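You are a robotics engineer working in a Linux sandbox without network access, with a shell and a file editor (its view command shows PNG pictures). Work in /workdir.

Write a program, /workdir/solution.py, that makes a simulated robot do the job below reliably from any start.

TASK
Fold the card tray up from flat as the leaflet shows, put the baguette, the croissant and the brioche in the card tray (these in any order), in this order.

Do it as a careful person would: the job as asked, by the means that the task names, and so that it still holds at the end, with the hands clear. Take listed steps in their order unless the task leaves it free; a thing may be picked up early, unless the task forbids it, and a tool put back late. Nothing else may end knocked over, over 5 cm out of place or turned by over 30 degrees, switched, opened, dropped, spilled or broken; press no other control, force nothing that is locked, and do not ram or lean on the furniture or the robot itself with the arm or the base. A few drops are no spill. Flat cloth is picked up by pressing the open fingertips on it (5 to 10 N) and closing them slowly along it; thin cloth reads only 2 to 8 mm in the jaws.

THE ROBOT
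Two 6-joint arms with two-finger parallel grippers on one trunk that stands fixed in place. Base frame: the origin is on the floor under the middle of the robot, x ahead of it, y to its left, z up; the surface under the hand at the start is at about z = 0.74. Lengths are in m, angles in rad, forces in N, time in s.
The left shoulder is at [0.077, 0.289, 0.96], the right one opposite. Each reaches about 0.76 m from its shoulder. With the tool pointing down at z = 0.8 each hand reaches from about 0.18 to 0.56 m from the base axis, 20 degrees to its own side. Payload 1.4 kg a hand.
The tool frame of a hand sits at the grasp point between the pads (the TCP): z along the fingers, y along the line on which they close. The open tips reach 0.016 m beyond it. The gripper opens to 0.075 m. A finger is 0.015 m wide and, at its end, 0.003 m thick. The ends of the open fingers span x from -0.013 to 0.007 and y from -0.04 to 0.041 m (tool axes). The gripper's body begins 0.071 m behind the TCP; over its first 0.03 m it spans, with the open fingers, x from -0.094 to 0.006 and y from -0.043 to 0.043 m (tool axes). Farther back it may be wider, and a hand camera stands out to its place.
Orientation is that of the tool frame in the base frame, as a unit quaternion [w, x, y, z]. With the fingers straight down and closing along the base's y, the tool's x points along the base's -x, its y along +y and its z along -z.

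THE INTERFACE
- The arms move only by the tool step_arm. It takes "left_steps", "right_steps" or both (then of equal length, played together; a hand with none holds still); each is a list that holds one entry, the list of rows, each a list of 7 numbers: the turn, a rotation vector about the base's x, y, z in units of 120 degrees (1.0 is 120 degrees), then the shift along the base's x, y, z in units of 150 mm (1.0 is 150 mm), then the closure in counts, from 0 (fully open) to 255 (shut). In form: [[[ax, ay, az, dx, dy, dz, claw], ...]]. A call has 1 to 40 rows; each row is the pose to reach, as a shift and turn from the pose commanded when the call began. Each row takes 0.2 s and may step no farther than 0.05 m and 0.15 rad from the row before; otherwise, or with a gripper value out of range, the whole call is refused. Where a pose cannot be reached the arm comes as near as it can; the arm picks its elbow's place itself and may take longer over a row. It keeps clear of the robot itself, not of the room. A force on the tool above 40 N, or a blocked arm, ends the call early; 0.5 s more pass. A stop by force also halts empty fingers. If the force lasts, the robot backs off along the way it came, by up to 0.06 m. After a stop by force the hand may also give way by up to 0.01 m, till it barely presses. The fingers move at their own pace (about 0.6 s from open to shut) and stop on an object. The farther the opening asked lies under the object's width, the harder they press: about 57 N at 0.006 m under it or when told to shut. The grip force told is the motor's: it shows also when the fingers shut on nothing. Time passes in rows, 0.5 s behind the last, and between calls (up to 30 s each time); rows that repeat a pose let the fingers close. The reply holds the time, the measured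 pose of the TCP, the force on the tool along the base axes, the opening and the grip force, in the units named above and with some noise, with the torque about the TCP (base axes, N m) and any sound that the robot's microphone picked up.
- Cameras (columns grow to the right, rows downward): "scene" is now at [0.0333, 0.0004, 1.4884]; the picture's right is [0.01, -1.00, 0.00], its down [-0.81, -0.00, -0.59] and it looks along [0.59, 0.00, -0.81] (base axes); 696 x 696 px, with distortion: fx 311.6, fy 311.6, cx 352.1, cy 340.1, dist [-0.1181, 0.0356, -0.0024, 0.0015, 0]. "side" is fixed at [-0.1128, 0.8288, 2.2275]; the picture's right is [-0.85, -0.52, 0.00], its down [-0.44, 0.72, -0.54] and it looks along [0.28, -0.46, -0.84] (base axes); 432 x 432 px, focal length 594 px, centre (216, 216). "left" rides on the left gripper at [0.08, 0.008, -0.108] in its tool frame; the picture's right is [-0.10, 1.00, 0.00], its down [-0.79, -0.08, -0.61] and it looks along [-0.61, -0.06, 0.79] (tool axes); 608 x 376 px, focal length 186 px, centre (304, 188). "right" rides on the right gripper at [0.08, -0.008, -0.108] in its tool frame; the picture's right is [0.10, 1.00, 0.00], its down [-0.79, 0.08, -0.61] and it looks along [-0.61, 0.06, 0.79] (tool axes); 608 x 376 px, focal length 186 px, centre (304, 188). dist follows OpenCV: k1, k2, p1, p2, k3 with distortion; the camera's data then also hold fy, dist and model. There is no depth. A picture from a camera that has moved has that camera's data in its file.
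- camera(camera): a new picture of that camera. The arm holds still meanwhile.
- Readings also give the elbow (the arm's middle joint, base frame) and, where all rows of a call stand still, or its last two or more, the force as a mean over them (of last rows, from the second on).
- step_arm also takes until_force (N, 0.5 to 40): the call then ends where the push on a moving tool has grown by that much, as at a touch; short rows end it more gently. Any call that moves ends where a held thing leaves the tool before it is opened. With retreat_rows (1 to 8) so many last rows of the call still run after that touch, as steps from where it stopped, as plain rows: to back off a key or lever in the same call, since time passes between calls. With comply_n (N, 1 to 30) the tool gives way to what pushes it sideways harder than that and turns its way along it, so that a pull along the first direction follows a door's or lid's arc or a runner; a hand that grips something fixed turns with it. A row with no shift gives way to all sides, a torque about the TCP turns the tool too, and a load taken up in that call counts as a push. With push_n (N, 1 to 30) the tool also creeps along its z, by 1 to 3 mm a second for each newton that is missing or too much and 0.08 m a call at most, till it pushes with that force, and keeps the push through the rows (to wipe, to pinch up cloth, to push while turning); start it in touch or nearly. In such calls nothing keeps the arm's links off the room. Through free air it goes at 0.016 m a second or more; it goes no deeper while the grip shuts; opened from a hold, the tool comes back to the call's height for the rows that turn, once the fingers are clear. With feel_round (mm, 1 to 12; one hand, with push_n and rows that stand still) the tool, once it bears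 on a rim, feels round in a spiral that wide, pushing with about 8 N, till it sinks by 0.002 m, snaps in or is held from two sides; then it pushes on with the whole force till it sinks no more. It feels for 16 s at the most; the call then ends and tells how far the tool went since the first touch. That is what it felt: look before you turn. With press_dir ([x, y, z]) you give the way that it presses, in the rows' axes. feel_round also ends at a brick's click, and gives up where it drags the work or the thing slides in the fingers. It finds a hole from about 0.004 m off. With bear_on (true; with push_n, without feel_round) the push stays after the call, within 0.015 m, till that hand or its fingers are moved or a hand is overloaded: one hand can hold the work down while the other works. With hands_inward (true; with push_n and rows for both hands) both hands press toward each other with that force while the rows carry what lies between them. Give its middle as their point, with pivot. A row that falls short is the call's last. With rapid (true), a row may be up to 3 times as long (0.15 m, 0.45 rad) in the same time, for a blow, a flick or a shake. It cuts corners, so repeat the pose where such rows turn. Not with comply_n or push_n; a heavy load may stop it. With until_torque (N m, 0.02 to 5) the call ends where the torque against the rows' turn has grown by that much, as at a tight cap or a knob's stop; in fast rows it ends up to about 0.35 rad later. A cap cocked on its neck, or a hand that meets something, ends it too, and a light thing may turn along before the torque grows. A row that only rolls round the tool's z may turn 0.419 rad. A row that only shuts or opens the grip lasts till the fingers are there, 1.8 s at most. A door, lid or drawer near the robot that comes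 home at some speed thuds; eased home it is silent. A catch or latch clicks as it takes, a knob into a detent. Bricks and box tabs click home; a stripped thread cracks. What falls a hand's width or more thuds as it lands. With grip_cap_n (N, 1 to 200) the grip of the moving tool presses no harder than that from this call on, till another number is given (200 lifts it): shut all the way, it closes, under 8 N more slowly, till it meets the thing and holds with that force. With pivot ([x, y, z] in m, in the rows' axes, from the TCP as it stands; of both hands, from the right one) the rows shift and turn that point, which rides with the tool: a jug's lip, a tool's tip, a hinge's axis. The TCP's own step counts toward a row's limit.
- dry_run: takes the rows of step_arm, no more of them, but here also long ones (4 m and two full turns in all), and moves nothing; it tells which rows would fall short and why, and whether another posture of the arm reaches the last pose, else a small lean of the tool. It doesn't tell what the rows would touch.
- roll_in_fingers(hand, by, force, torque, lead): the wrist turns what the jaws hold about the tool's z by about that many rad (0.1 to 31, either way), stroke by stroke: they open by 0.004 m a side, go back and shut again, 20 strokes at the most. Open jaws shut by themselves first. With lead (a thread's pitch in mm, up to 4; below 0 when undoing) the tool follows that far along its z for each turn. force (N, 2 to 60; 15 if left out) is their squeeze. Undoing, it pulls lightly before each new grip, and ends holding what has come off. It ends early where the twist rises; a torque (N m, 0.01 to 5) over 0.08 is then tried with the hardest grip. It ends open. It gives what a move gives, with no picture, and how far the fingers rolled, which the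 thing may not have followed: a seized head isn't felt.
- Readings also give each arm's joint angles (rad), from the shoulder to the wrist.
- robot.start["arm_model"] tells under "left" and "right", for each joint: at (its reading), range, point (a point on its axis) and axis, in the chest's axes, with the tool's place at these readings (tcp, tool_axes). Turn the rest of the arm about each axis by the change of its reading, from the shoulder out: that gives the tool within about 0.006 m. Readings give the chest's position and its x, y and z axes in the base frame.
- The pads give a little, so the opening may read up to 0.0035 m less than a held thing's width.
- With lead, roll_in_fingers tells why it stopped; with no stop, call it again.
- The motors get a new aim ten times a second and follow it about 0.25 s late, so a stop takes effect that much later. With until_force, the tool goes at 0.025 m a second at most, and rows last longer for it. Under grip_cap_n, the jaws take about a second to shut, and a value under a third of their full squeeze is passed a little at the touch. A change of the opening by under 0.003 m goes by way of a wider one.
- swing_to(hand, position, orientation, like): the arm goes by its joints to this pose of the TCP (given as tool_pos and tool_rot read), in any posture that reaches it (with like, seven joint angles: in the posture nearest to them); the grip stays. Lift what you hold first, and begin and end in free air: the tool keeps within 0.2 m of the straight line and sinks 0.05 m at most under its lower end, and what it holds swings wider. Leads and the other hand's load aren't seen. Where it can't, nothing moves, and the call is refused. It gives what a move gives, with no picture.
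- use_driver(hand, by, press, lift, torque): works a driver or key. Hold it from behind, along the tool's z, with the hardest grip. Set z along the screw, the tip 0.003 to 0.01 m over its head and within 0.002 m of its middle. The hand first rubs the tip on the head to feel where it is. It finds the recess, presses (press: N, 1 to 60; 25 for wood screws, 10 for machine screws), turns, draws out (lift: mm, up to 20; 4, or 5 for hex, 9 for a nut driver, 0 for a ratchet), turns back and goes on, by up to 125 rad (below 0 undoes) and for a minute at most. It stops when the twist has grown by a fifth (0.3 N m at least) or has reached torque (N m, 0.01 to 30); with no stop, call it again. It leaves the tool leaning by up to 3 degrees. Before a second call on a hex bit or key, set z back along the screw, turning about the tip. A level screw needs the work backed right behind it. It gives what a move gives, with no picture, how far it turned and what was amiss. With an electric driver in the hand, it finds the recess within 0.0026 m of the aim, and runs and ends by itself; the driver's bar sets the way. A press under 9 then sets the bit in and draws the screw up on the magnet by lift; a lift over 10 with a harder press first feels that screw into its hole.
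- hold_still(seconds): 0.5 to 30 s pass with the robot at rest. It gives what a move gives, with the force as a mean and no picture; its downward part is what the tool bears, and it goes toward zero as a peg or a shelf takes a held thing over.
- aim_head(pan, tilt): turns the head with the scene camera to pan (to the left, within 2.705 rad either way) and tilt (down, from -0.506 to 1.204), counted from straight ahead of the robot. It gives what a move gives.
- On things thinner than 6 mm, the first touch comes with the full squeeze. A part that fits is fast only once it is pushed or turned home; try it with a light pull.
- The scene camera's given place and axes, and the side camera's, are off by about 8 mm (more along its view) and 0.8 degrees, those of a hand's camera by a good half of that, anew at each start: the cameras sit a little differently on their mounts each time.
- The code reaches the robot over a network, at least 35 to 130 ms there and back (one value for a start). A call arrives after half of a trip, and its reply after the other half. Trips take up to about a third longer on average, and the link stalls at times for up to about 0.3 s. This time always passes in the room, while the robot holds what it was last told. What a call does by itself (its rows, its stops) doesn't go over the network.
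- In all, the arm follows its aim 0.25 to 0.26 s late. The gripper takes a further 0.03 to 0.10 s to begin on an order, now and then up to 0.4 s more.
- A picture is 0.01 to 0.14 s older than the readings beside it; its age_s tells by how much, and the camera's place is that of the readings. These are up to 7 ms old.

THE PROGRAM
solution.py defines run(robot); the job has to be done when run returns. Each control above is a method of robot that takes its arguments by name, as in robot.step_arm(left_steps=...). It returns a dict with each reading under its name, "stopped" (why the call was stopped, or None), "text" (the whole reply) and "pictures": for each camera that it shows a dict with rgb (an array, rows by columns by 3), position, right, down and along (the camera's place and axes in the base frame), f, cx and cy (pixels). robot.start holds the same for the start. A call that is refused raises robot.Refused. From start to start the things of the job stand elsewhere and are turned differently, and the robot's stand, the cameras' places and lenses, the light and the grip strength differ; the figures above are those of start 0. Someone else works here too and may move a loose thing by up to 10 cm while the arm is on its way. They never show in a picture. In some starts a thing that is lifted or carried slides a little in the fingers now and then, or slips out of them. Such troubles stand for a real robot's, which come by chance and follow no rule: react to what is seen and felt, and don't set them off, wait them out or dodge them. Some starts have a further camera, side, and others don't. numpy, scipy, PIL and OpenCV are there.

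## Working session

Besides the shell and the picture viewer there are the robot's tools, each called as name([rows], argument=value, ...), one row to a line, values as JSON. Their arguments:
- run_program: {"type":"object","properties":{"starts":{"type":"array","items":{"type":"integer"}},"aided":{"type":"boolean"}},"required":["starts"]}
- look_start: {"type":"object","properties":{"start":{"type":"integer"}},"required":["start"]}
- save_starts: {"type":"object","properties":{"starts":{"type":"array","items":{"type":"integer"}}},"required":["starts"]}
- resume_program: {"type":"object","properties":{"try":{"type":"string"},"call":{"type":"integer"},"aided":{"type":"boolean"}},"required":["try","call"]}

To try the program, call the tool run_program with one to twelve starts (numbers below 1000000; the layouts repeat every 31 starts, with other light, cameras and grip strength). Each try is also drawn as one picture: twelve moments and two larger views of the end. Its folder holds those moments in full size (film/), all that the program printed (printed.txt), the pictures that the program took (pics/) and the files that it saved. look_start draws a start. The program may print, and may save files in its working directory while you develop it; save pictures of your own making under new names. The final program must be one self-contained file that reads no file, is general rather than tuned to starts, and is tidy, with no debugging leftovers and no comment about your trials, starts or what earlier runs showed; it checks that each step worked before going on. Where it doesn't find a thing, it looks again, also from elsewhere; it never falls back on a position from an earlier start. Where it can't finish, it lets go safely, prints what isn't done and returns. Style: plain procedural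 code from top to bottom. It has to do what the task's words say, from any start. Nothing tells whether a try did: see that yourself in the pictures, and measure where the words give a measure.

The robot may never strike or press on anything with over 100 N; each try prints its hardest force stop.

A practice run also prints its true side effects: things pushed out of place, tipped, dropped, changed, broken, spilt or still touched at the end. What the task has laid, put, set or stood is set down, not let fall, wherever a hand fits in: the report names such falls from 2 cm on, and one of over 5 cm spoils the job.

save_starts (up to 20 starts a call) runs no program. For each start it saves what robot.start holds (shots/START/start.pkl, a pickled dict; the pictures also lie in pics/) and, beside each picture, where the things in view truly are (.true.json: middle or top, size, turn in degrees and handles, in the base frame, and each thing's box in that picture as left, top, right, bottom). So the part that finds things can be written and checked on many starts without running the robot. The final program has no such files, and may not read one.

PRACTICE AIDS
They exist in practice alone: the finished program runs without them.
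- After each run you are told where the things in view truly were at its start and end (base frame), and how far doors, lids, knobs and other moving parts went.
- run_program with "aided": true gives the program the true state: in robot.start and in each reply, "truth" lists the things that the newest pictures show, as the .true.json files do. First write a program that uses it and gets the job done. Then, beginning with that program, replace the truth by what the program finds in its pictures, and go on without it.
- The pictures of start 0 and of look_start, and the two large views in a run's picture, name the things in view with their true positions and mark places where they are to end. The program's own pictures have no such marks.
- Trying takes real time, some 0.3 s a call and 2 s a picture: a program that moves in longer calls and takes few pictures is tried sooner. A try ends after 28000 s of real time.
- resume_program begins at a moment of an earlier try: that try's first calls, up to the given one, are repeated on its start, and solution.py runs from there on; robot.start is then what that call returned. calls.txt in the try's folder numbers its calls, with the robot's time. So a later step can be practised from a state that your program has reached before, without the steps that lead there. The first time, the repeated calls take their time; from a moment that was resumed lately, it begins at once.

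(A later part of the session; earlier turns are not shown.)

```bash
cd /workdir; cat src/c_fold.py
```

```text
# ---------------------------------------------------------------- holding and shifting the tray

def brushes(hand, p, R):
    """Whether the gripper's body would touch the table, the bread or a panel that stands up."""
    (origin, T), hull = S.frame[hand], p + HULL @ R.T
    v, u, z = ((hull - origin) @ T).T
    hit = (z < 0.012) | (z < 0.07) & (abs(turned(hull[:, :2] - S.board[0], -S.board[1])) < BOARD[2]).all(1)
    for k in (1, -1):
        if ('wall', k) in S.standing:
            hit |= (abs(k * v - 0.092) < 0.02) & (abs(u) < 0.2) & (z < 0.048)
        if ('ears', k) in S.standing:
            hit |= (abs(k * u - 0.108) < 0.018) & (abs(v) < 0.1) & (z < 0.055)
    return hit.any()


def holds(hand, places, push):
    """Options for pressing the tray down at one of the places (cost, place)."""
    options = []
    for (cost, place), lean, pitch in product(places, (15, 25, 35, 45, 53), (0, 15, 30)):
        place, R = A([*place, 0.001]), pointing(hand, lean, pitch)
        p, axes, _, force = on_tray(hand, place, R, push=push)
        joints = inverse(hand, p, axes)[0]
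        share = min(1, STRAIN / np.linalg.norm(forward(hand, joints + wind_up(hand, joints, force))[0] - p))
        options.append((cost + abs(lean - 30) / 100 + pitch / 60 + 3 * (1 - share), (place, R, share * A(push)),
                        [target(p, axes, push=share * force), on_tray(hand, place + 0.055 * UP, R)]))
    return options


def hold(hand, place, R, push):
    travel(hand, [on_tray(hand, place + [-0.02, SIDE[hand] * 0.04, 0.11], R, 255)])
    go(hand, [on_tray(hand, place + [-0.005, SIDE[hand] * 0.005, 0.06], R)])
    locate(hand)
    go(hand, [on_tray(hand, place + 0.008 * UP, R, 255)])
    go(hand, [on_tray(hand, place, R, push=-2 * UP)], least=3)
    go(hand, [on_tray(hand, place, R, push=push[2] * UP)])
    go(hand, [target(measured(hand)[0], S.goal[hand][1], None, S.frame[hand][1] @ push)], gain=0)
    log('hold', where(hand), S.last[hand + '_wrist_force'])  #D


def lift_off(hands):
    """Takes the push off the tips where they stand, then raises them."""
    for hand in hands:
        S.goal[hand] = measured(hand)[0], S.goal[hand][1]
    play({h: [target(*S.goal[h], push=-3 * UP), target(S.goal[h][0] + 0.012 * UP, S.goal[h][1])] for h in hands}, least=3)
    play({h: [target(S.goal[h][0] + 0.05 * UP, S.goal[h][1])] for h in hands})


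def aside(hand):
    (p, R), origin, side = S.goal[hand], S.frame[hand][0], SIDE[hand]
    y = side * max(side * origin[1] + 0.22, 0.06)
    if side * (p[1] - y) < -0.01:
        travel(hand, [target([*p[:2], max(p[2], 0.87)], R), target([min(origin[0], 0.36), y, 0.88], R)])
    elif p[2] < 0.86:
        travel(hand, [target([*p[:2], 0.88], R)])


def drag(way, turn):
    """Slides the tray over the table under the fingertips."""
    def options(hand, places):
        (origin, T), found = S.frame[hand], []
        for (cost, place), lean, pitch in product(places, (15, 30, 45), (10, 25, 40)):
            place, R = A([*place, 0.001]), pointing(hand, lean, pitch)
            tips = origin + T @ place + 0.08 * UP, origin + T @ place, origin + way + rz(turn) @ T @ place + 0.06 * UP
            found.append((cost + (lean + pitch) / 60, (place, T.T @ R), [target(tip - R @ TIP, R) for tip in tips]))
        return found

    def places(side):
        across = (0.14, 0.18) if S.angle['top', side] == 0 else (0.06,)
        return [(-v * 5 + u, (v, side * u)) for u in across for v in (0, -0.05)]

    try:
        grips = dict(zip(('right', 'left'), plan('left', options('right', places(-1)), options('left', places(1)))))
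    except Trouble:
        alone = [(cost, hand, grip) for hand in SIDE for cost, grip, targets in options(hand, [(0, (0, 0))])
                 if shapes(hand, targets) is not None]
        if not alone:
            raise
        _, hand, grip = min(alone, key=lambda option: option[0])
        grips, turn = {hand: grip}, 0
        aside(OTHER[hand])
    for hand in grips:
        aside(hand)
    for hand, (place, R) in grips.items():
        travel(hand, [on_tray(hand, place + 0.11 * UP, R, 255), on_tray(hand, place + 0.08 * UP, R)])
        locate(hand)
    misplaced = (S.tray[0] - np.mean([S.frame[hand][0] for hand in grips], 0)) * [1, 1, 0]
    goal, way = S.tray[0] + way, way + misplaced - np.clip(misplaced, -0.012, 0.012)
    play({hand: [on_tray(hand, place + 0.008 * UP, R, 255)] for hand, (place, R) in grips.items()})
    play({hand: [on_tray(hand, place, R, push=-6 * UP)] for hand, (place, R) in grips.items()}, ramp=1)
    paths, tips = {hand: [] for hand in grips}, {hand: tip_on_tray(hand) for hand in grips}
    for hand in grips:
        origin, T = S.frame[hand]
        for t in np.linspace(0, 1, 4 + int(np.linalg.norm(way) / 0.008 + abs(turn) / 3)):
            S.frame[hand] = origin + t * way, rz(t * turn) @ T
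            move = way + (rz(turn * (t + 0.5)) - rz(turn * (t - 0.5))) @ T @ tips[hand]
            pull = S.frame[hand][1].T @ (move * [3.6 if move[0] > 0 else 6, 4.5, 0]) / max(np.linalg.norm(move), 0.004)
            paths[hand].append(on_tray(hand, tips[hand], T.T @ rz(-t * turn) @ T @ grips[hand][1], push=pull - 6 * UP))
    play(paths, ramp=1.5)
    S.tray = goal, rz(turn) @ S.tray[1]
    lift_off(grips)
    survey()


def room_to_board(middle, yaw, board):
    """The gap between the bread board and the tray, were they to lie so. The blank needs room for a finger as well."""
    board = np.float32(board[0] + turned(BOARD, board[1]))
    tray = hull_of(middle + turned(footprint(S.angle) if S.loading else np.vstack([footprint({}), [0, -0.225]]), yaw))
    return min(-cv2.pointPolygonTest(one, corner.tolist(), True)
               for one, other in ((board, tray), (tray, board)) for corner in other)


def place_for_tray(x, board):
    """The place at this distance that is nearest to the middle and leaves room to the board, on the way there too."""
    middle, yaw = S.tray[0][:2], yaw_of(S.tray[1])
    passing = min(0.008, room_to_board(middle, yaw, board))
    least, room = (0.03, 0.035) if S.loading else (0.11, 0.018)
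    for y in np.arange(least, 0.5, 0.005):
        goal = A([x, y])
        if room_to_board(goal, 0, board) > room and all(
                room_to_board(middle + t * (goal - middle), (1 - t) * yaw, board) >= passing for t in (0.25, 0.5, 0.75)):
            return goal
    return A([x, middle[1]])


def shift(x, nearer, farther, askew=3, board=None):
    """Lays the tray square at about this distance from the robot."""
    for _ in range(4):
        way, yaw = place_for_tray(x, board or S.board) - S.tray[0][:2], yaw_of(S.tray[1])
        log('shift', way + S.tray[0][:2], way, -yaw)  #D
        if -farther < way[0] < nearer and -0.02 < way[1] < 0.008 and abs(yaw) < askew:
            return
        drag(np.r_[way, 0], -yaw)


def push_board(way):
    """Pushes the bread board by its edge with the open fingertips, as nearly this way as they keep it straight."""
    (middle, yaw), heading = S.board, bearing(*way)
    side = int(round((heading - yaw) / 90))
    normal = yaw + 90 * side
    along = polar(np.clip(heading, normal - 18, normal + 18))
    start = middle - along * (BOARD[2][side % 2] / (along @ polar(normal)) + 0.03)
    ends = [to_tray(np.r_[start + length * along, TABLE]) for length in (0, 0.03 + way @ along)]
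    T, options = S.tray[1], []
    push = T.T @ np.r_[4 * along, 0]
    for hand, (flip, pitch), roll in product(SIDE, ((0, 0), (0, 15), (0, -12), (0, 30), (180, 32), (180, 42)), (0, 4, -4)):
        R = T.T @ rz(normal) @ ry(-pitch) @ rx(roll) @ rz(180 - flip) @ DOWN
        targets = [on_tray(hand, end + z * UP, R, push=push) for end in ends for z in (0, 0.09)]
        if shapes(hand, targets, 0.92, False) is not None:
            options.append((abs(pitch - 5) + 3 * abs(roll) + 10 * (hand == 'left'), hand, R))
    if not options:
        raise Trouble('the bread board is out of reach')
    _, hand, R = min(options, key=lambda option: option[0])
    log('push', hand, _, way, ends)  #D
    ferry(hand, ends[0] + 0.1 * UP, R, step=0.04, twist=0.13)
    go(hand, [on_tray(hand, ends[0] + 0.03 * UP, R, 0)])
    above = touch_down(hand, ends[0], R)
    if above > 0.018:
        raise Trouble('the fingers do not get behind the bread board')
    start, end = (place + above * UP for place in ends)
    go(hand, [on_tray(hand, start + 0.005 * push, R, push=push / 2 - 4 * UP), on_tray(hand, end, R, push=push - 4 * UP)],
       step=0.008, least=2)
    log('  pushed', where(hand), felt(hand))  #D
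    end = tip_on_tray(hand) - push * 0.004
    go(hand, [on_tray(hand, end, R), on_tray(hand, end + 0.1 * UP, R)], least=3)
    survey()


def make_room(x):
    """Pushes the bread board to the right if it lies where the tray has to be for both hands to reach it."""
    for _ in range(4):
        lack = place_for_tray(x, S.board)[1] - 0.16
        if lack < 0.03:
            return
        if S.board_home is None:
            S.board_home = S.board
        push_board(A([0, -lack]))


def clear_up():
    """Draws the finished tray well onto the table and within reach of the bread, and puts the board back."""
    shift(max(0.385, S.edge + 0.11), 0.015, 0.02, 10, S.board_home)
    for _ in range(4):
        if S.board_home is None or np.linalg.norm(S.board_home[0] - S.board[0]) < 0.025:
            return
        push_board(S.board_home[0] - S.board[0])


def first_look():
    """Sets the head camera right by what the left hand sees from close by."""
    travel('left', [on_tray('left', A([0, 0, z]), S.tray[1].T @ pointing('left', 15, 10), 0) for z in (0.13, 0.07)])
    locate('left')
    S.bias += (S.frame['left'][0] - S.tray[0]) * [1, 1, 0]
    log('bias', S.bias, S.edge)  #D


# ---------------------------------------------------------------- folding

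def stroke(hand, axis, side, crease, sideways, R):
    """Helpers that place the back of the inner finger by its way out from a crease and its height."""
    out = np.eye(3)[axis] * side
    base = out * crease + np.eye(3)[1 - axis] * sideways
    inward = -np.sign(out @ R[:, 1])

    def point(width):
        return TIP + [0, inward * (width / 2 + 0.0025), 0]

    def aim(d, z, push_out=0, push_up=0, width=0, axes=R):
        return on_tray(hand, base + d * out + z * UP, axes, claw_for(width), push_out * out + push_up * UP, point(width))

    def tip():
        place = tip_on_tray(hand, point(max(opening(hand), 0))) - base
        return A([place @ out, place[2]])

    def correct(d, z):
        origin, T = S.frame[hand]
        S.frame[hand] = origin + T @ (d * out + z * UP), T

    def st(tag): F=felt(hand); log('  ',tag,np.round(tip()*1000,1),A([F@out,F[2]]).round(1),round(opening(hand)*1000,1),angs())  #D
    S.st=st  #D
    return aim, tip, correct


def feel_table(hand, aim, tip, correct, d, floor=-0.001):
    go(hand, [aim(d, floor + 0.007), aim(d, floor, 0, -4)], least=3, ramp=0.8)
    S.st('down')  #D
    correct(0, np.clip(tip()[1] - floor, -0.007, 0.007))


def meet_edge(hand, aim, d, z, press):
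    """Brings the tip sideways against a panel's edge."""
    go(hand, [aim(d + 0.014, z + 0.006)], least=3)
    go(hand, [aim(d + 0.01, z + 0.002, 0, -press / 2), aim(d + 0.005, z, -press / 2, -press),
              aim(d, z, -2.5 - press / 2, -press)], ramp=0.6, least=2)
    S.st('meet')  #D
    go(hand, [aim(d, z, -6 - press / 2, -press)], ramp=1.2)
    S.st('push')  #D


SPREAD, EAR_LENGTH = 0.066, 0.0849

# Where the inner pad's end belongs, out from the crease and up, and the opening, to hold a long wall by its faces.
BY_FACES = -0.001, 0.01, 0.002

# The fingertip's way as it lifts an ear: out from the crease, height, and the push outward and upward.
POP = (0.084, 0.01, -11.5, 1), (0.083, 0.018, -10, 1), (0.08, 0.028, -7.5, 0.5), (0.073, 0.04, -4.5, 0), (0.062, 0.052, -1, 0)


def at_wall(a, u, lean):
    """Targets for the left hand rolled inward about a long wall's crease; out and up place the inner pad's end."""
    def pose(roll, out, up, width, claw=None, press=0):
        Q = ry(-a * roll)
        return on_tray('left', A([a * WALL, u, 0.001]) + Q @ [a * (out + width / 2), 0, up],
                       Q @ pointing('left', lean, 0, 90), claw, -press * UP)
    def st(tag):  #D
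        w=opening('left'); Rm=axes_on_tray('left'); s=np.sign(a*Rm[0,1]); pts=[tip_on_tray('left',TIP+[0,k*s*w/2,0]) for k in (-1,1)]  #D
        log('  ',tag,*['%.0f,%.1f'%((a*p[0]-WALL)*1000,p[2]*1000) for p in pts],'w',round(w*1000,1),'roll',round(np.degrees(np.arctan2(a*Rm[0,2],-Rm[2,2]))),A(S.last['left_wrist_force']).round(),S.last['left_gripper_force'],S.last['right_wrist_force'][2],angs())  #D
    S.st=st  #D
    return pose


def buckle(hand, aim, tip, correct, length, on_table, steps, rows):
    """Pushes a flat panel's end toward its crease and lifts it through the steps, so that it stays off the table."""
    low, press = (-0.001, 4) if on_table else (-0.005, 0)
    travel(hand, [aim(length + 0.014, 0.06)])
    if on_table:
        feel_table(hand, aim, tip, correct, length + 0.014)
    meet_edge(hand, aim, length, low, press)
    go(hand, [aim(length, low, -12, -press), aim(length, low, -12, 0), aim(length, 0.004, -12, 1)], ramp=1.5, least=2)
    S.st('lift')  #D
    go(hand, [aim(*step) for step in steps], least=rows)
    S.st('rise')  #D
    go(hand, [aim(length + 0.005, 0.055), aim(length + 0.005, 0.08)])
    S.st('free')  #D


def flat_in_jaws():
    return 0.0006 < opening('left') < 0.005


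def raise_wall(a, pose, farthest):
    """Pinches the raised ear by its edges and rolls the wall up by it, till the ear tips flat between the pads.

    Tells whether it did.
    """
    travel('left', [pose(0, -0.012, 0.08, SPREAD, claw_for(SPREAD))])
    for _ in range(7):
        go('left', [pose(0, -0.012, 0.02, SPREAD, claw_for(SPREAD)), pose(0, -0.012, 0.003, SPREAD)], least=2)
        go('left', [pose(0, 0.003, 0.003, 0.028, claw_for(0.022))], least=7, grip_cap_n=50)
        S.st('shut')  #D
        pinch = 0.003, 0.003, opening('left')
        if opening('left') < 0.027:
            pinch = BY_FACES
            go('left', [pose(0, *pinch, 255)], least=6)
            S.st('faces')  #D
        if opening('left') < 0.0006:
            break
        S.angle['wall', a] = 40
        S.unsure.add(('wall', a))
        go('left', [pose(roll, *pinch, 255, 2) for roll in np.linspace(10, farthest, 4)])
        S.st('rolled')  #D
        if flat_in_jaws():
            go('left', [pose(roll, *BY_FACES) for roll in np.linspace(farthest - 10, 0, 4)])
            return True
        go('left', [pose(farthest, -0.008, 0.012, 0.055, claw_for(0.055))], least=3)
    go('left', [pose(0, -0.008, up, 0.03, claw_for(0.03)) for up in (0.012, 0.08)], least=3)
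    return False


def crease_wall(pose, farthest):
    """Grips a wall by its faces and holds it far over, so that it springs back to upright."""
    go('left', [target(*S.goal['left'], claw_for(0.024))], least=2)
    go('left', [pose(0, -0.008, 0.01, 0.024)])
    S.st('round')  #D
    go('left', [pose(0, *BY_FACES, 255)], least=7, grip_cap_n=50)
    S.st('grip')  #D
    if flat_in_jaws():
        go('left', [pose(roll, *BY_FACES, press=2) for roll in np.linspace(10, farthest, 6)])
        keep(S.robot.hold_still(seconds=6))
        S.st('held')  #D
        go('left', [pose(roll, *BY_FACES) for roll in np.linspace(farthest - 10, -3, 5)])
    if not flat_in_jaws():
        raise Trouble('a long wall is not in the fingers')
    go('left', [pose(-3, -0.015, 0.012, 0.03, claw_for(0.03))], least=3)
    go('left', [pose(0, -0.015, 0.075, 0.03)])
    S.st('up')  #D


def fold_wall(a):
    S.standing.add(('wall', a))
    pokes, pinches, grips = [], [], []
    for lean, pitch in product((0, 10), (0, 10, 20)):
        aim = stroke('left', 1, 1, EAR, a * 0.106, pointing('left', lean, pitch))[0]
        pokes.append(((lean + pitch) / 30, (lean, pitch), [aim(0.1, 0.08), aim(0.1, 0), aim(0.085, 0, -12, -4), aim(0.06, 0.05)]))
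    for lean, roll in product((0, 15), (50, 44, 38)):
        pose = at_wall(a, 0.155, lean)
        pinches.append((lean / 30 + (50 - roll) / 12, (lean, roll), [pose(0, -0.012, 0.08, SPREAD), pose(0, 0, 0, SPREAD), pose(roll, 0, 0, 0.04)]))
    for u, lean, roll in product((0.155, 0.08, 0.04), (0, 15, 22, 28), range(46, 61, 2)):
        pose = at_wall(a, u, lean)
        grips.append((lean / 200 - u + (60 - roll) / 5, (u, lean, roll), [pose(0, 0, 0.07, 0), pose(roll, 0, 0.01, 0, press=2)]))
    places = [(u * 5 + abs(v - 0.02) * 5, (v, u)) for u in (-0.03, -0.06, -0.09) for v in (-0.02, 0.02, 0.05)
              if S.tray[0][0] + v > S.edge + 0.04]
    held, poke, pinch, grip = plan('left', holds('right', places, (0, 3, -18)), pokes, pinches, grips)
    log(poke, pinch, grip)  #D
    aside('left')
    hold('right', *held)
    for again in range(4):
        aim, tip, correct = stroke('left', 1, 1, EAR, a * 0.106, pointing('left', *poke))
        travel('left', [on_tray('left', A([a * 0.05, 0.18, 0.09]), pointing('left', *poke), 255)])
        locate('left')
        S.unsure.add(('ear', a, 1))
        if again or S.angle['wall', a] == 0:
            buckle('left', aim, tip, correct, EAR_LENGTH, S.tray[0][0] + a * 0.1 > S.edge, POP, 2)
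        if raise_wall(a, at_wall(a, 0.155, pinch[0]), pinch[1]):
            break
    else:
        raise Trouble('a long wall does not come up')
    crease_wall(at_wall(a, *grip[:2]), grip[2])
    S.angle['wall', a] = 85
    aside('left')
    lift_off(['right'])


def fold_ears(hand):
    """Sweeps the two ears at one end far round, so that they spring back to lie along the end.

    The first push is low and far out, or the wall would tip in and jam the ear on the flap.
    """
    b = SIDE[hand]

    def sweep(a, angle, poses, z=None, push=0):
        (c, s), done = polar(angle), np.interp(angle, [35, 125], [0, 1])
        radius, z = 0.07 - 0.012 * done, z or np.interp(angle, [-5, 40], [0.013, 0.018])
        return on_tray(hand, A([a * (WALL + 0.003 - radius * s), b * (EAR + radius * c), z]),
                       pointing(hand, *(poses[0] + done * (poses[1] - poses[0]))), 255, push * A([-a * c, -b * s, 0]))

    def options(a):
        last = list(product((0, 15, 30), (0, 10, 20), (0, 45)))
        if a > 0:
            pairs = [((lean + 20 - pitch) / 60 + yaw / 100, A([(lean, pitch, yaw)] * 2)) for lean, pitch, yaw in last]
        else:
            pairs = [((lean + pitch) / 60 + yaw / 100 + (15 - first) / 15, A([(lean, first, 90), (lean, pitch, yaw)]))
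                     for lean, pitch, yaw in last for first in (15, 8, 0)]
        return [(cost, poses, [sweep(a, angle, poses, z) for angle, z in ((-32, 0.08), (-32, 0), (35, 0), (80, 0), (150, 0))]) for cost, poses in pairs]

    sides = [a for a in (1, -1) if S.angle['ear', a, b] < 70]
    grip, *chosen = plan(hand, holds(OTHER[hand], [(abs(u - 0.03) * 8, (0, -b * u)) for u in (0, 0.03, 0.06)], (0, 0, -9)), *map(options, sides))
    aside(hand)
    hold(OTHER[hand], *grip)
    for a, poses in zip(sides, chosen):
        travel(hand, [on_tray(hand, A([a * 0.04, b * 0.17, 0.09]), pointing(hand, *poses[1]), 255)])
        locate(hand)
        S.unsure.add(('ear', a, b))
        for _ in range(3):
            go(hand, [sweep(a, -32, poses, 0.08), sweep(a, -32, poses, 0.025)])
            go(hand, [sweep(a, -32, poses)], least=4)
            go(hand, [sweep(a, angle, poses, push=0.5) for angle in range(-20, 41, 10)], least=2)
            log('   ear', where(hand), S.last[hand+'_wrist_force'], angs())  #D
            go(hand, [sweep(a, angle, poses, push=0.5) for angle in range(50, 151, 10)])
            log('   ear', where(hand), angs())  #D
            far_round = b * tip_on_tray(hand)[1] < 0.075
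            go(hand, [sweep(a, angle, poses[[1, 1]]) for angle in (130, 110, 85, 65)] + [sweep(a, 65, poses[[1, 1]], 0.08)])
            if far_round:
                break
        else:
            raise Trouble('an ear does not go round')
        S.angle['ear', a, b] = 85
    S.standing.add(('ears', b))
    aside(hand)
    lift_off([OTHER[hand]])


# The fingertip's way as it kinks an end flap at its first crease and lays the inner wall far over, given like POP.
KINK = ((0.09, 0.01, -9.5, 1), (0.088, 0.02, -7, 1), (0.083, 0.031, -5.5, 0.5), (0.075, 0.04, -5, 0), (0.066, 0.044, -4, 0),
        (0.054, 0.045, -3.5, 0), (0.044, 0.041, -3, 0), (0.034, 0.035, -3, -1), (0.026, 0.029, -2.5, -2), (0.023, 0.021, -2, -3),
        (0.05, 0.04, 0, 0))

# The inner fingertip's way over an end that stands half up: out from the crease, height and opening in mm.
ROLL = A([(55, 57, 0), (30, 57, 10), (10, 57, 36), (-10, 54, 38), (-22, 51, 36), (-27, 48, 34)])


def raise_flap(hand, aim):
    """Grips the inner wall, which stands up from the table, and pulls the flap upright; whether it was in the jaws."""
    def arc(angle, out=0):
        return aim(*(HEIGHT * polar(angle) + [-0.0025, 0.026]), out)

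    go(hand, [aim(0.026, z, width=0.05) for z in (0.08, 0.05)])
    go(hand, [aim(0.026, 0.022, width=0.05)], least=4)
    S.st('round')  #D
    go(hand, [arc(4)], least=6, grip_cap_n=50)
    S.st('grip')  #D
    held = 0.0006 < opening(hand) < 0.012
    if held:
        go(hand, [arc(angle, out) for angle, out in ((15, -1), (30, -1), (50, -1.5), (70, -2), (92, -3))], least=4)
        S.st('arc')  #D
        keep(S.robot.hold_still(seconds=2))
        go(hand, [arc(70), arc(45)], least=2)
        S.st('back')  #D
    go(hand, [target(*S.goal[hand], claw_for(0.03))], least=3)
    go(hand, [aim(0.012, 0.1, width=0.03)])
    S.st('free')  #D
    return held


def roll_flap(hand, aim, tip, pitch, lean):
    """Pushes the flap over the ears and its inner wall down, the outer finger backing it; whether that went down.

    Where it rests on the ears, the finger works it to and fro until it drops.
    """
    R = pointing(hand, lean, pitch)
    go(hand, [aim(0.06, 0.1, axes=R)])
    go(hand, [aim(d, z, -1, 0, width, R) for d, z, width in ROLL / 1000], least=4)
    S.st('rolled')  #D
    for d, out, down in ((-25, 0, 2), (-23, 1, 4), (-19, 3, 5), (-25, -1, 7), (-19, 4, 9), (-25, -1, 12), (-19, 4, 14)):
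        go(hand, [aim(d / 1000, 0.036, out, -down, 0.031, pointing(hand, 0.6 * lean, pitch))], least=4)
        S.st((d, out, down))  #D
        if tip()[1] < 0.038:
            break
    else:
        return False
    for _ in range(4):
        if tip()[1] < 0.028:
            break
        go(hand, [aim(-0.022, 0.025, 0.5, -down, 0.027, pointing(hand, 3, pitch))], least=3)
        S.st((25, down))  #D
        down += 2.5
    return tip()[1] < 0.033


def pinch_end(hand, aim):
    """Squeezes the inner wall against the outer one, first midway, then at its foot; whether both were in the jaws."""
    def squeeze(z, down, force):
        p, R, _, _ = aim(-0.008, z, 0, 0, 0.007)
        go(hand, [target(p, R, 255, -down * UP)], least=6, grip_cap_n=force)
        S.st(('shut', z))  #D

    squeeze(0.02, 4, 40)
    doubled = 0.0047 < opening(hand) < 0.02
    if doubled:
        go(hand, [aim(-0.018, 0.02, 0, 0, 0.022)], least=3)
        S.st('eased')  #D
        go(hand, [aim(-0.018, 0.011, 0, -1, 0.022)], least=4)
        S.st('low')  #D
        squeeze(0.011, 0, 55)
        doubled = 0.0047 < opening(hand) < 0.01
        go(hand, [target(*S.goal[hand], 255)], least=5, grip_cap_n=8)
        S.st('light')  #D
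        go(hand, [target(S.goal[hand][0] - 0.008 * UP, S.goal[hand][1], 255, -12 * UP)], least=6)
        S.st('pressed')  #D
    p, R = measured(hand)[0], S.goal[hand][1]
    go(hand, [target(p, R, 255, -2 * UP)], least=3)
    go(hand, [target(p, R, claw_for(opening(hand) + 0.02))], least=3, grip_cap_n=50)
    S.st('open')  #D
    go(hand, [aim(-0.017, 0.09, width=0.027)])
    S.st('up')  #D
    return doubled


def press_ridge(hand):
    """Presses on the top of an end, which clicks its tabs home."""
    R, ridge = pointing(hand, 0, 0, 90), A([0, SIDE[hand] * 0.1085, 0.045])
    travel(hand, [on_tray(hand, ridge + 0.05 * UP, R, 60)])
    go(hand, [on_tray(hand, ridge + 0.005 * UP, R)], least=4)
    go(hand, [on_tray(hand, ridge, R, push=-14 * UP)], ramp=2)
    log('ridge', where(hand), angs())  #D
    lift_off([hand])


def fold_end(hand):
    b = SIDE[hand]
    scoops, rolls = [], []
    for pitch in (0, 10, 20, 30):
        aim = stroke(hand, 1, b, END, 0.005, pointing(hand, 0, pitch))[0]
        scoops.append((pitch / 40, pitch, [aim(0.11, 0.05), aim(0.092, 0, -12, -4), aim(0, 0.064, -3), aim(-0.008, 0.004, 0, -3, 0.007)]))
    for pitch, lean in product((0, 10, 20, 30), (28, 22, 15)):
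        aim = stroke(hand, 1, b, END, 0.005, pointing(hand, lean, pitch))[0]
        rolls.append((pitch / 40 + (28 - lean) / 20, (pitch, lean), [aim(0.07, 0.06), aim(-0.025, 0.036, -1, -8, 0.031)]))
    places = [(abs(u - 0.03) * 8, (0, -b * u)) for u in (0.01, 0.03, 0.05)]
    grip, scoop, roll = plan(hand, holds(OTHER[hand], places, (0, b * 4, -18)), scoops, rolls)
    log(scoop, roll)  #D
    aim, tip, correct = stroke(hand, 1, b, END, 0.005, pointing(hand, 0, scoop))
    aside(hand)
    hold(OTHER[hand], *grip)
    travel(hand, [aim(0.1, 0.11), aim(0.1, 0.06)])
    locate(hand)
    S.unsure.add(('outer', b))
    for _ in range(4 if S.angle['outer', b] == 0 else 0):
        S.clicks, S.angle['top', b] = 0, 45
        buckle(hand, aim, tip, correct, FLAP, True, KINK, 4)
        if raise_flap(hand, aim):
            S.angle['outer', b] = 45
            break
    if S.angle['outer', b] == 0:
        raise Trouble('an end flap does not come up')
    for _ in range(3):
        if roll_flap(hand, aim, tip, *roll) and pinch_end(hand, aim):
            break
        go(hand, [aim(tip()[0], 0.1, width=opening(hand))])
        S.st('again')  #D
    else:
        raise Trouble('an end does not roll over')
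    aside(hand)
    lift_off([OTHER[hand]])
    if S.clicks < 2:
        aside(OTHER[hand])
        press_ridge(hand)
    log('CLICKS', S.clicks); ang()  #D
    if S.clicks < 2:
        raise Trouble('the tabs of an end have not clicked home')
    S.angle.update({(name, b): 90 for name in ('outer', 'top', 'inner')})
    S.loading = S.angle['inner', -b] == 90
```

```bash
cd /workdir; cat src/d_bread.py; cat src/e_run.py
```

```text
# ---------------------------------------------------------------- the bread

# Length, width and height of each bread, from the longest down, and its place (v, u) in the tray.
BREADS = {'baguette': (0.18, 0.044, 0.037), 'croissant': (0.111, 0.049, 0.037), 'brioche': (0.055, 0.055, 0.046)}
BERTHS = {'baguette': (0.043, 0), 'croissant': (-0.036, 0.035), 'brioche': (-0.036, -0.063)}
SQUEEZE = {'baguette': 6, 'croissant': 4, 'brioche': 4}
CARRY = 0.088


def loaf(name, yaw):
    """Points on a bread's crust, from its middle."""
    (c, s), (cross, up) = polar(np.arange(0, 181, 12)), polar(np.arange(0, 360, 20))
    girth = abs(s) ** (0.55 if name == 'baguette' else 1)
    points = np.stack(np.broadcast_arrays(c[:, None], np.outer(girth, cross), np.outer(girth, up)), -1)
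    return (points.reshape(-1, 3) * BREADS[name] / 2) @ rz(yaw).T


def to_tray(place):
    return (place - S.tray[0]) @ S.tray[1]


def support(place):
    """The height of what a thing at this place of the tray frame lies on."""
    board = turned((S.tray[0] + S.tray[1] @ place)[:2] - S.board[0], -S.board[1])
    return 0.011 if (abs(board) < BOARD[2]).all() else 0


def find_breads(c):
    """Middle and turn, in the tray frame, of each bread that the head camera shows."""
    level, eye, found = TABLE + 0.03, A(c['position']), {}
    value = cv2.morphologyEx(crust(top_view(c, level), c['white']), cv2.MORPH_CLOSE, disk(2))
    value[GRID[..., 0] < S.edge - 0.03] = 0
    for name in BREADS:
        shape = hull_of(loaf(name, 0))
        score, place, yaw = find_shape(value, shape)
        log('  bread', name, round(score, 2), place, yaw, TRUTH.get(name, {}).get('centre'), TRUTH.get(name, {}).get('yaw'))  #D
        if score > 0.25:
            cv2.fillPoly(value, [np.int32((CORNER - place - turned(shape * [1.1, 1.25], yaw))[:, ::-1] / CELL)], 0)
            height = support(to_tray(np.r_[place, level])) + BREADS[name][2] / 2
            place = eye + (np.r_[place, level] - eye) * (eye[2] - S.tray[0][2] - height) / (eye[2] - level)
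            found[name] = to_tray(place), yaw - yaw_of(S.tray[1])
    return found


def see_bread(hand, c, middle, shape, reach, twist):
    """Middle and turn of the bread of this shape that the hand's camera should show within reach of here.

    The nearer it is to the camera, the larger it looks, so several sizes are tried.
    """
    (origin, T), (axes, eye) = S.tray, eye_pose(hand)
    points, guess = middle + shape, origin + T @ middle
    shadow = eye + (points - eye) * ((eye[2] - middle[2]) / (eye[2] - points[:, 2]))[:, None]
    top = top_view(c, guess[2], (axes @ T.T, origin + T @ eye))
    dump('bread', hand, c)  #D
    value = cv2.morphologyEx(crust(top, S.white[hand]), cv2.MORPH_CLOSE, disk(2))
    value[~top.any(2)] = 0.4
    polygon, turns = hull_of((shadow - middle) @ T.T), range(-twist, twist + 1, 3)
    score, place, turn, size = max((search(value, size * polygon, turns, 3, (guess[:2], reach)) + (size,)
                                    for size in (0.94, 1, 1.06, 1.12, 1.2)), key=lambda found: found[0])
    S.seen = top, value, turned(size * polygon, turn) + place  #D
    seen_picture(guess)  #D
    log('  see', round(score, 2), size, (place - guess[:2]) * 1000, turn, place)  #D
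    if score < 0.22:
        raise Trouble('a bread is not where it was')
    place = to_tray(np.r_[place, guess[2]])
    return np.r_[(eye + (place - eye) / np.sqrt(size))[:2], middle[2]], turn


def in_tray(name, middle, yaw):
    return (abs(middle + 0.85 * loaf(name, yaw))[:, :2] < [WALL, EAR]).all()


def elbow_room(name, breads, yaw):
    """How far the open fingers round a bread stay from the other breads and from the tray's walls."""
    fingers = breads[name][0][:2] + turned(A(oblong(-0.01, 0.01, -0.04, 0.04)), yaw)
    others = [hull_of(middle + loaf(other, turn)) for other, (middle, turn) in breads.items() if other != name]
    return min(min([-cv2.pointPolygonTest(other, finger.tolist(), True) for other in others]
                   + [abs(cv2.pointPolygonTest(np.float32(oblong(-WALL, WALL, -EAR, EAR)), finger.tolist(), True))])
               for finger in fingers)


def berth_for(name, breads):
    """The middle of a bread once it is in the tray: its own place, or the nearest one that is free."""
    others = [hull_of(middle + loaf(other, turn)) for other, (middle, turn) in breads.items()
              if other != name and in_tray(other, middle, turn)]
    shape, slack = hull_of(loaf(name, 90)), EAR - 0.017 - BREADS[name][0] / 2

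    def cost(place):
        room = min([0.012] + [-cv2.pointPolygonTest(other, point.tolist(), True) for other in others for point in place + shape])
        return np.linalg.norm(place - BERTHS[name]) - 30 * room

    places = [A(place) for place in product(np.linspace(-0.045, 0.045, 7), np.linspace(-slack, slack, 9))]
    return np.r_[min([A(BERTHS[name])] + places, key=cost), 0.001 + BREADS[name][2] / 2]


def tips_round(name, middle, R, width, deepest=0.016):
    """Where the fingertips belong round a bread: past its middle, but clear of what it lies on."""
    depth = (BREADS[name][2] / 2 - 0.002 - width / 2 * abs(R[2, 1])) / -R[2, 2]
    return middle + min(depth, deepest) * R[:, 2]


def reaches(hand, name, middle, tilts):
    """Those of the tool's tilts (turn, pitch, roll) that reach a bread there and high above it, with a cost for stretching."""
    found = []
    for turn, pitch, roll in tilts:
        R = rz(turn) @ ry(pitch) @ rx(roll) @ DOWN
        targets = [on_tray(hand, tips_round(name, middle, R, 0.05) + z * UP, R) for z in (-0.005, CARRY + 0.01)]
        joints, stretch = zip(*(inverse(hand, *aim[:2]) for aim in targets))
        if max(stretch) < 0.92 and abs(A(joints)[:, 5]).max() < 1.85 and shapes(hand, targets, 0.92, False) is not None:
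            found.append((15 * max(max(stretch) - 0.78, 0), turn, pitch, roll))
    return A(found).reshape(-1, 4).T


def best_grip(breads, name, hand):
    """Cost, the tool's axes at the bread and in the tray, and the bread's place there; None if the hand does not reach."""
    (middle, yaw), berth = breads[name], berth_for(name, breads)
    turns = range(0, 360, 20) if name == 'brioche' else (yaw, yaw + 180)
    tight = {turn: 200 * max(0.012 - elbow_room(name, breads, turn), 0) for turn in turns}
    take = reaches(hand, name, middle, product(turns, range(-48, 49, 8), range(-24, 25, 6)))
    leave = reaches(hand, name, berth, product((90, -90), range(-40, 41, 8), range(-18, 19, 6)))
    if not take.size or not leave.size:
        return None
    cost = (take[0] + [tight[turn] for turn in take[1]] + (take[2] / 30) ** 2 + (take[3] / 15) ** 2)[:, None]
    cost = cost + leave[0] + (leave[2] / 60) ** 2 + (leave[3] / 40) ** 2
    cost += ((take[2, :, None] - leave[2]) / 12) ** 2 + ((take[3, :, None] - leave[3]) / 20) ** 2
    i, j = np.unravel_index(cost.argmin(), cost.shape)
    log('  option', name, hand, round(cost.min(), 2), take[:, i].round(1), leave[:, j].round(1))  #D
    return cost.min(), *(rz(turn) @ ry(pitch) @ rx(roll) @ DOWN for _, turn, pitch, roll in (take[:, i], leave[:, j])), berth


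def ferry(hand, place, R, **how):
    """Takes the hand to a place of the tray frame, round the near side of the table and with the wrist turning the free way."""
    start, end = S.goal[hand], on_tray(hand, place, R)
    middle = (start[0] + end[0]) / 2
    middle[0] = min(middle[0], max(S.tray[0][0], 0.36))
    joints = inverse(hand, middle, DOWN)[0]
    joints[5] = (inverse(hand, *start)[0][5] + inverse(hand, *end[:2])[0][5]) / 2
    far = np.linalg.norm(start[0] - end[0]) > 0.12 or np.linalg.norm(vector_of(start[1] @ end[1].T)) > 1.2
    return go(hand, [target(middle, forward(hand, joints)[1]), end] if far else [end], **how)


def touch_down(hand, place, R):
    """Lowers the fingertips until they, or what they hold, touch; how far above the place that is."""
    go(hand, [on_tray(hand, place - 0.012 * R[:, 2], R)], step=0.012)
    go(hand, [on_tray(hand, place - 0.002 * UP, R, push=-4 * UP)], least=4)
    log('  touch', where(hand), place * 1000, round(opening(hand), 4), S.last[hand + '_wrist_force'])  #D
    return tip_on_tray(hand)[2] - place[2]


def still_held(hand, name, reply):
    if reply['stopped'] or not 0.02 < opening(hand) < 0.068:
        raise Trouble('the %s is not in the fingers' % name)


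def sight(hand, name, breads):
    """Brings the open fingers over a bread and puts its place right by what they see; gives the grip for it."""
    for _ in range(4):
        grip, (middle, yaw) = best_grip(breads, name, hand), breads[name]
        if grip is None:
            raise Trouble('the %s is out of reach' % name)
        above = middle - 0.05 * grip[1][:, 2]
        ferry(hand, A([*above[:2], CARRY + 0.01]), grip[1], step=0.04, twist=0.13)
        go(hand, [on_tray(hand, above, grip[1], 0)], least=4)
        seen, turn = see_bread(hand, picture(hand), middle, loaf(name, yaw), 0.045, 0 if name == 'brioche' else 24)
        log('    true', TRUTH.get(name, {}).get('centre'), TRUTH.get(name, {}).get('yaw'))  #D
        breads[name] = seen, yaw + turn
        if np.linalg.norm(seen - middle) < 0.012:
            return rz(turn) @ grip[1], *grip[2:]
    raise Trouble('the %s does not lie still' % name)


def pick(hand, name, middle, yaw, R):
    """Lowers the fingers round a bread, looks again, grips it gently and lifts it; gives where the fingertips were."""
    go(hand, [on_tray(hand, middle - 0.045 * R[:, 2], R)], least=2)
    above = touch_down(hand, tips_round(name, middle, R, 0.075, 0.03), R)
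    if above > 0.018:
        raise Trouble('the fingers do not get round the %s' % name)
    middle = middle + (above + 0.002) * UP
    middle = see_bread(hand, picture(hand), middle, loaf(name, yaw), 0.02, 0 if name == 'brioche' else 9)[0]
    place = tips_round(name, middle, R, BREADS[name][1])
    go(hand, [on_tray(hand, tip_on_tray(hand) + 0.002 * UP, R), on_tray(hand, place, R)], least=2)
    go(hand, [on_tray(hand, place, R, 255)], least=8, grip_cap_n=SQUEEZE[name])
    for _ in range(8):
        width = opening(hand)
        reply = keep(S.robot.hold_still(seconds=0.6))
        log('  gripped', where(hand), opening(hand), S.last[hand + '_gripper_force'])  #D
        if width - opening(hand) < 0.001:
            break
    still_held(hand, name, reply)
    axes = axes_on_tray(hand)
    S.held = axes.T @ (middle - tip_on_tray(hand)) * [1, 0, 1], loaf(name, yaw) @ axes
    still_held(hand, name, go(hand, [on_tray(hand, A([*place[:2], CARRY]), R)], step=0.015))
    return place


def let_go(hand, R):
    place, width = tip_on_tray(hand), opening(hand) + 0.016
    go(hand, [on_tray(hand, place, R, push=-UP)], least=2)
    for _ in range(4):
        go(hand, [on_tray(hand, place, R, claw_for(width))], least=4)
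        if opening(hand) > min(width, 0.075) - 0.003:
            break
    log('  let go', opening(hand), S.last[hand + '_gripper_force'])  #D
    go(hand, [on_tray(hand, place - 0.05 * R[:, 2], R), on_tray(hand, place + 0.11 * UP - 0.02 * R[:, 2], R)], step=0.015)


def put(hand, name, berth, R, others):
    """Looks at the tray and at how the bread sits in the fingers, and sets it down on the tray's floor."""
    offset, shape = S.held
    still_held(hand, name, ferry(hand, A([*(berth - R @ offset)[:2], CARRY]), R, step=0.025, twist=0.1))
    for again in range(3):
        c = locate(hand, others + [tip_on_tray(hand) + (offset + 1.3 * shape) @ axes_on_tray(hand).T])
        tip, axes = tip_on_tray(hand), axes_on_tray(hand)
        middle, turn = see_bread(hand, c, tip + axes @ offset, shape @ axes.T, BREADS[name][0] / 10 + 0.006 * again, 6)
        offset = axes.T @ (middle - tip)
        place, R = berth - rz(-turn) @ R @ offset, rz(-turn) @ R
        shape = shape @ (axes.T @ rz(turn) @ axes).T
        still_held(hand, name, go(hand, [on_tray(hand, A([*place[:2], z]), R) for z in (CARRY, 0.06, 0.03)], step=0.012, least=2))
        if touch_down(hand, place, R) < 0.014:
            return let_go(hand, R)
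        still_held(hand, name, go(hand, [on_tray(hand, A([*place[:2], CARRY]), R)], step=0.015))
    raise Trouble('the %s does not go down in the tray' % name)


def move_bread(breads, name, hand):
    """Takes a bread to the tray; if it cannot be put in, it goes back to where it was."""
    if hand not in S.white:
        travel(hand, [on_tray(hand, z * UP, pointing(hand, 15, 10), 0) for z in (0.13, 0.09)])
        locate(hand)
    take, leave, berth = sight(hand, name, breads)
    place = pick(hand, name, *breads[name], take)
    others = [middle + 1.15 * loaf(other, yaw) for other, (middle, yaw) in breads.items()
              if other != name and in_tray(other, middle, yaw)]
    try:
        put(hand, name, berth, leave, others)
    except Trouble:
        if opening(hand) > 0.02:
            go(hand, [on_tray(hand, A([*tip_on_tray(hand)[:2], CARRY]), axes_on_tray(hand))])
            ferry(hand, A([*place[:2], CARRY]), take, step=0.025, twist=0.1)
            touch_down(hand, place, take)
            let_go(hand, take)
        raise


def load():
    """Puts the breads in the tray one by one, looking anew before each; the names of those that are not in it."""
    missing, tries = list(BREADS), {name: k / 2 for k, name in enumerate(BREADS)}
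    for _ in range(14):
        breads = find_breads(survey())
        missing = [name for name in BREADS if name not in breads or not in_tray(name, *breads[name])]
        grips = {(name, hand): best_grip(breads, name, hand) for name, hand in product(missing, SIDE) if name in breads}
        costs = {key: grip[0] + 2 * tries[key[0]] + (key[1] == 'left') / 4 for key, grip in grips.items() if grip}
        if not costs:
            break
        name, hand = min(costs, key=costs.get)
        tries[name] += 1
        log('BREAD', name, hand)  #D
        try:
            move_bread(breads, name, hand)
        except (Trouble, S.robot.Refused) as trouble:
            log('TROUBLE', trouble)  #D
            back_off()
    return missing


# ---------------------------------------------------------------- the job

def begin(robot):
    S.robot, S.standing, S.unsure, S.loading, S.clicks = robot, set(), set(), False, 0
    S.bias, S.head_turned, S.tray, S.board_home = np.zeros(3), False, None, None
    S.aim, S.goal, S.push, S.wound, S.claw, S.eye, S.white = {}, {}, {}, {}, {}, {}, {}
    S.tilt, S.height = {hand: np.eye(3) for hand in SIDE}, {hand: 0 for hand in SIDE}
    S.angle = {crease[0]: 0 for _, creases in PANELS.values() for crease in creases}
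    keep(robot.start)
    for hand in SIDE:
        settle(hand, *measured(hand))
        S.claw[hand] = claw_for(opening(hand))


def back_off():
    """After trouble: lets go of what is held low over the table and takes both hands up."""
    for hand in SIDE:
        p, R = measured(hand)
        settle(hand, p, R)
        if 0.001 < opening(hand) < 0.06 and p[2] < 0.83:
            keep(S.robot.step_arm(**{hand + '_steps': [[[0] * 6 + [claw_for(opening(hand) + 0.015)]] * 5]}))
            S.claw[hand] = claw_for(opening(hand))
    for hand in SIDE:
        p, R = measured(hand)
        for way in ([0, 0, 0.07], [0.02, 0, 0.07], [-0.02, 0, 0.07]):
            try:
                swing(hand, p + way, R)
                break
            except (Trouble, S.robot.Refused):
                continue


def attempt(step, *args, distance=None):
    """Does a step, with the tray first shifted to the distance if one is given; after trouble looks and begins anew."""
    for k in range(5):
        try:
            survey()
            if distance:
                x, nearer, farther = distance
                make_room(x)
                shift(x + 0.005 * (k > 1), nearer, farther / (1 + k % 2), 3 - k % 2)
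            log('STEP', step.__name__, args)  #D
            step(*args)
            S.unsure.clear()
            return
        except (Trouble, S.robot.Refused) as trouble:
            log('TROUBLE', step.__name__, trouble)  #D
            back_off()
            if k == 4:
                raise Trouble(str(trouble))


def run(robot):
    begin(robot)
    undone = ['the tray is not folded', 'no bread is in it']
    try:
        for hand in SIDE:
            swing(hand, *parking(hand))
        attempt(first_look)
        edge = S.edge + S.bias[0]
        x = max(0.385, edge + 0.04)
        attempt(fold_wall, -1, distance=(max(0.37, edge + 0.04), 0.008, 0.01))
        attempt(fold_wall, 1, distance=(x, 0.008, 0.022))
        for step, hand in ((fold_ears, 'left'), (fold_ears, 'right'), (fold_end, 'right'), (fold_end, 'left')):
            attempt(step, hand, distance=(x, 0.014, 0.025))
        del undone[0]
        attempt(clear_up)
        undone = ['the %s is not in the tray' % name for name in load()]
    except (Trouble, robot.Refused) as trouble:
        undone.append(str(trouble))
    finally:  #D
        flush()  #D
    print('Not done: ' + '; '.join(undone) if undone else 'Done: the tray is folded and the three breads are in it.')
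```

```bash
cd /workdir; tail -30 runs/086_start19/log.txt; cat dev/head.py; ls runs/086_start19 runs/086_start19/pics | tail -40
```

```text
   fit 88 104 0.031 [ 0.2  0.1 -0.4] [-1.1 -2.5 -0. ] []
  locate right [0.4101 0.0404 0.7407] [-1.2  2.2 -0.6]
  see 0.4 0.94 [ 7.2299 -8.002 ] 6 [0.375 0.06 ]
  touch [-45.2  42.2   2.7] [-42.0529  44.6453   1.8583] 0.0419 [-5.3, -6.6, 7.5]
  let go 0.0578 0.0
   fit 205 439 0.122 [ 0.1  0.  -0.7] [10.8  4.7 -0.2] []
survey [0.4069 0.0348 0.741 ] 2.7 edge 0.299 board (array([ 0.485 , -0.3425]), -49) [0.486, -0.34, 0.746]
    #370  tray [0.41, 0.043, 0.741] -88.0 tilt 0 F=86 B=86 RFe=90 RBe=90 LFe=90 LBe=90 Ro=89 Rt=90 Ri=89 Lo=89 Lt=89 Li=90
  bread baguette 0.63 [0.4375 0.0425] -91 [0.446, 0.044, 0.76] 180.0
  bread croissant 0.38 [0.355 0.095] -90 [0.363, 0.089, 0.761] 169.0
  bread brioche 0.71 [ 0.515 -0.325] -3 [0.51, -0.322, 0.78] 130.0
  option croissant left 1.58 [  0.  -92.7   0.    0. ] [  0 -90   0   0]
  option croissant right 2.12 [  0.   87.3 -16.   -6. ] [  0.  90. -16.  -6.]
  option brioche right 0.0 [ 0. 80.  0.  0.] [ 0. 90.  0.  0.]
BREAD brioche right
  option brioche right 0.0 [ 0. 80.  0.  0.] [ 0. 90.  0.  0.]
  see 0.65 1 [-1.4911  2.8719] 0 [ 0.51 -0.32]
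    true [0.51, -0.322, 0.78] 130.0
  touch [  81.4 -360.2   10.5] [  86.1285 -359.269    13.    ] 0.0749 [2.3, 0.3, 7.8]
  see 0.63 1 [ 0. -0.] 0 [ 0.51 -0.32]
  gripped [  84.7 -360.5   15.8] 0.0531 6.0
   fit 111 127 0.056 [-0.4 -0.   0.3] [-2.1 -0.3 -3.3] []
  locate right [0.409  0.0352 0.744 ] [-0.8  2.3 -0.9]
  see 0.71 0.94 [ 0.1704 -1.2488] 0 [ 0.37 -0.03]
  touch [-39.7 -67.8   2.5] [-35.9316 -65.7128   6.3104] 0.0533 [-1.2, -0.1, 7.2]
  let go 0.0698 0.0
   fit 58 89 0.052 [-0.   0.  11.2] [-55.2 -53.   -0. ] []
   fit 30 54 0.052 [0.  0.  1.6] [-65.   42.3  -0. ] []
   fit 35 51 0.07 [-0.  -0.   2.8] [-66.   -0.8  -0. ] []
   fit 55 68 0.066 [-0.  0. 14.] [-51.3 -13.9  -0. ] []
import sys,pickle,glob,json,copy; exec(open('/workdir/solution.py').read())
import re
def park(h): pass
def dump(*a): pass
def ang(*a): pass
class R:
    def camera(s,camera): return dict(pictures={'scene':dict(s.c)})
    def aim_head(s,**k): raise Trouble('no fit')
def note(r): pass
def one(run,every=1):
    D=pickle.load(open(run+'/dump.pkl','rb')); js=json.load(open(sorted(glob.glob(run+'/pics/*scene.json'))[0]))
    bias=A([float(v) for v in re.search(r'bias \[(.*?)\]',open(run+'/log.txt').read()).group(1).split()])
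    S.__dict__.clear(); S.robot=R(); S.clicks=0; S.head_turned=False; S.bias=bias; S.tray=None; S.height={h:0 for h in SIDE}; out=[]; last=None
    for i,d in enumerate(d for d in D if d['tag']=='scene'):
        T=d['truth']; t=T['card tray']; key=(tuple(t['centre']),tuple(d['angles'].values()),tuple(T['baguette']['centre']),tuple(T['croissant']['centre']),tuple(T['brioche']['centre']))
        if key==last or abs(d['pic']['along'][1]-js['along'][1])>0.02: continue
        last=key; S.angle=dict(d['angles']); S.loading=d['loading']; S.unsure=d['unsure']; S.robot.c={**d['pic'],'position':js['position']}
        if S.tray: S.tray=A(t['centre'])+[0.03,0.03,0],S.tray[1]
        LOG.clear()
        try: c=survey()
        except Trouble: out.append(('FAIL',i)); continue
        stage=sum(v>0 for v in S.angle.values()); e=(S.tray[0]-t['centre'])[:2]*1000; ey=(yaw_of(S.tray[1])-t['yaw']+180)%180-90
        z=re.findall(r'\[(.*?)\]',[l for l in LOG if 'fit' in l][-1])[1].split()[2]
        b=[]
        if S.loading or not out:
            for n,(m,y) in find_breads(c).items(): b.append(((S.tray[0]+S.tray[1]@m-T[n]['centre'])[:2]*1000).round().astype(int).tolist())
        out.append((stage,e.round().astype(int).tolist(),round(float(ey),1),z,b))
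    return out
if __name__=='__main__':
  for k in sys.argv[1:]:
    o=one('/workdir/runs/'+(k if '_' in k else '085_start'+k)); print(k); seen=set()
    for r in o:
        if r[0]==12 or r[0] not in seen or r[0]=='FAIL' or max(map(abs,r[1]))>15: print('  ',*r)
        seen.add(r[0])
660_scene.json
660_scene.png
665_right.json
665_right.png
668_left.json
668_left.png
688_scene.json
688_scene.png
689_scene.json
689_scene.png
694_right.json
694_right.png
701_right.json
701_right.png
712_right.json
712_right.png
727_scene.json
727_scene.png
732_right.json
732_right.png
739_right.json
739_right.png
750_right.json
750_right.png
765_scene.json
765_scene.png
770_right.json
770_right.png
776_right.json
776_right.png
785_right.json
785_right.png
800_scene.json
800_scene.png
802_scene.json
802_scene.png
804_scene.json
804_scene.png
806_scene.json
806_scene.png
```

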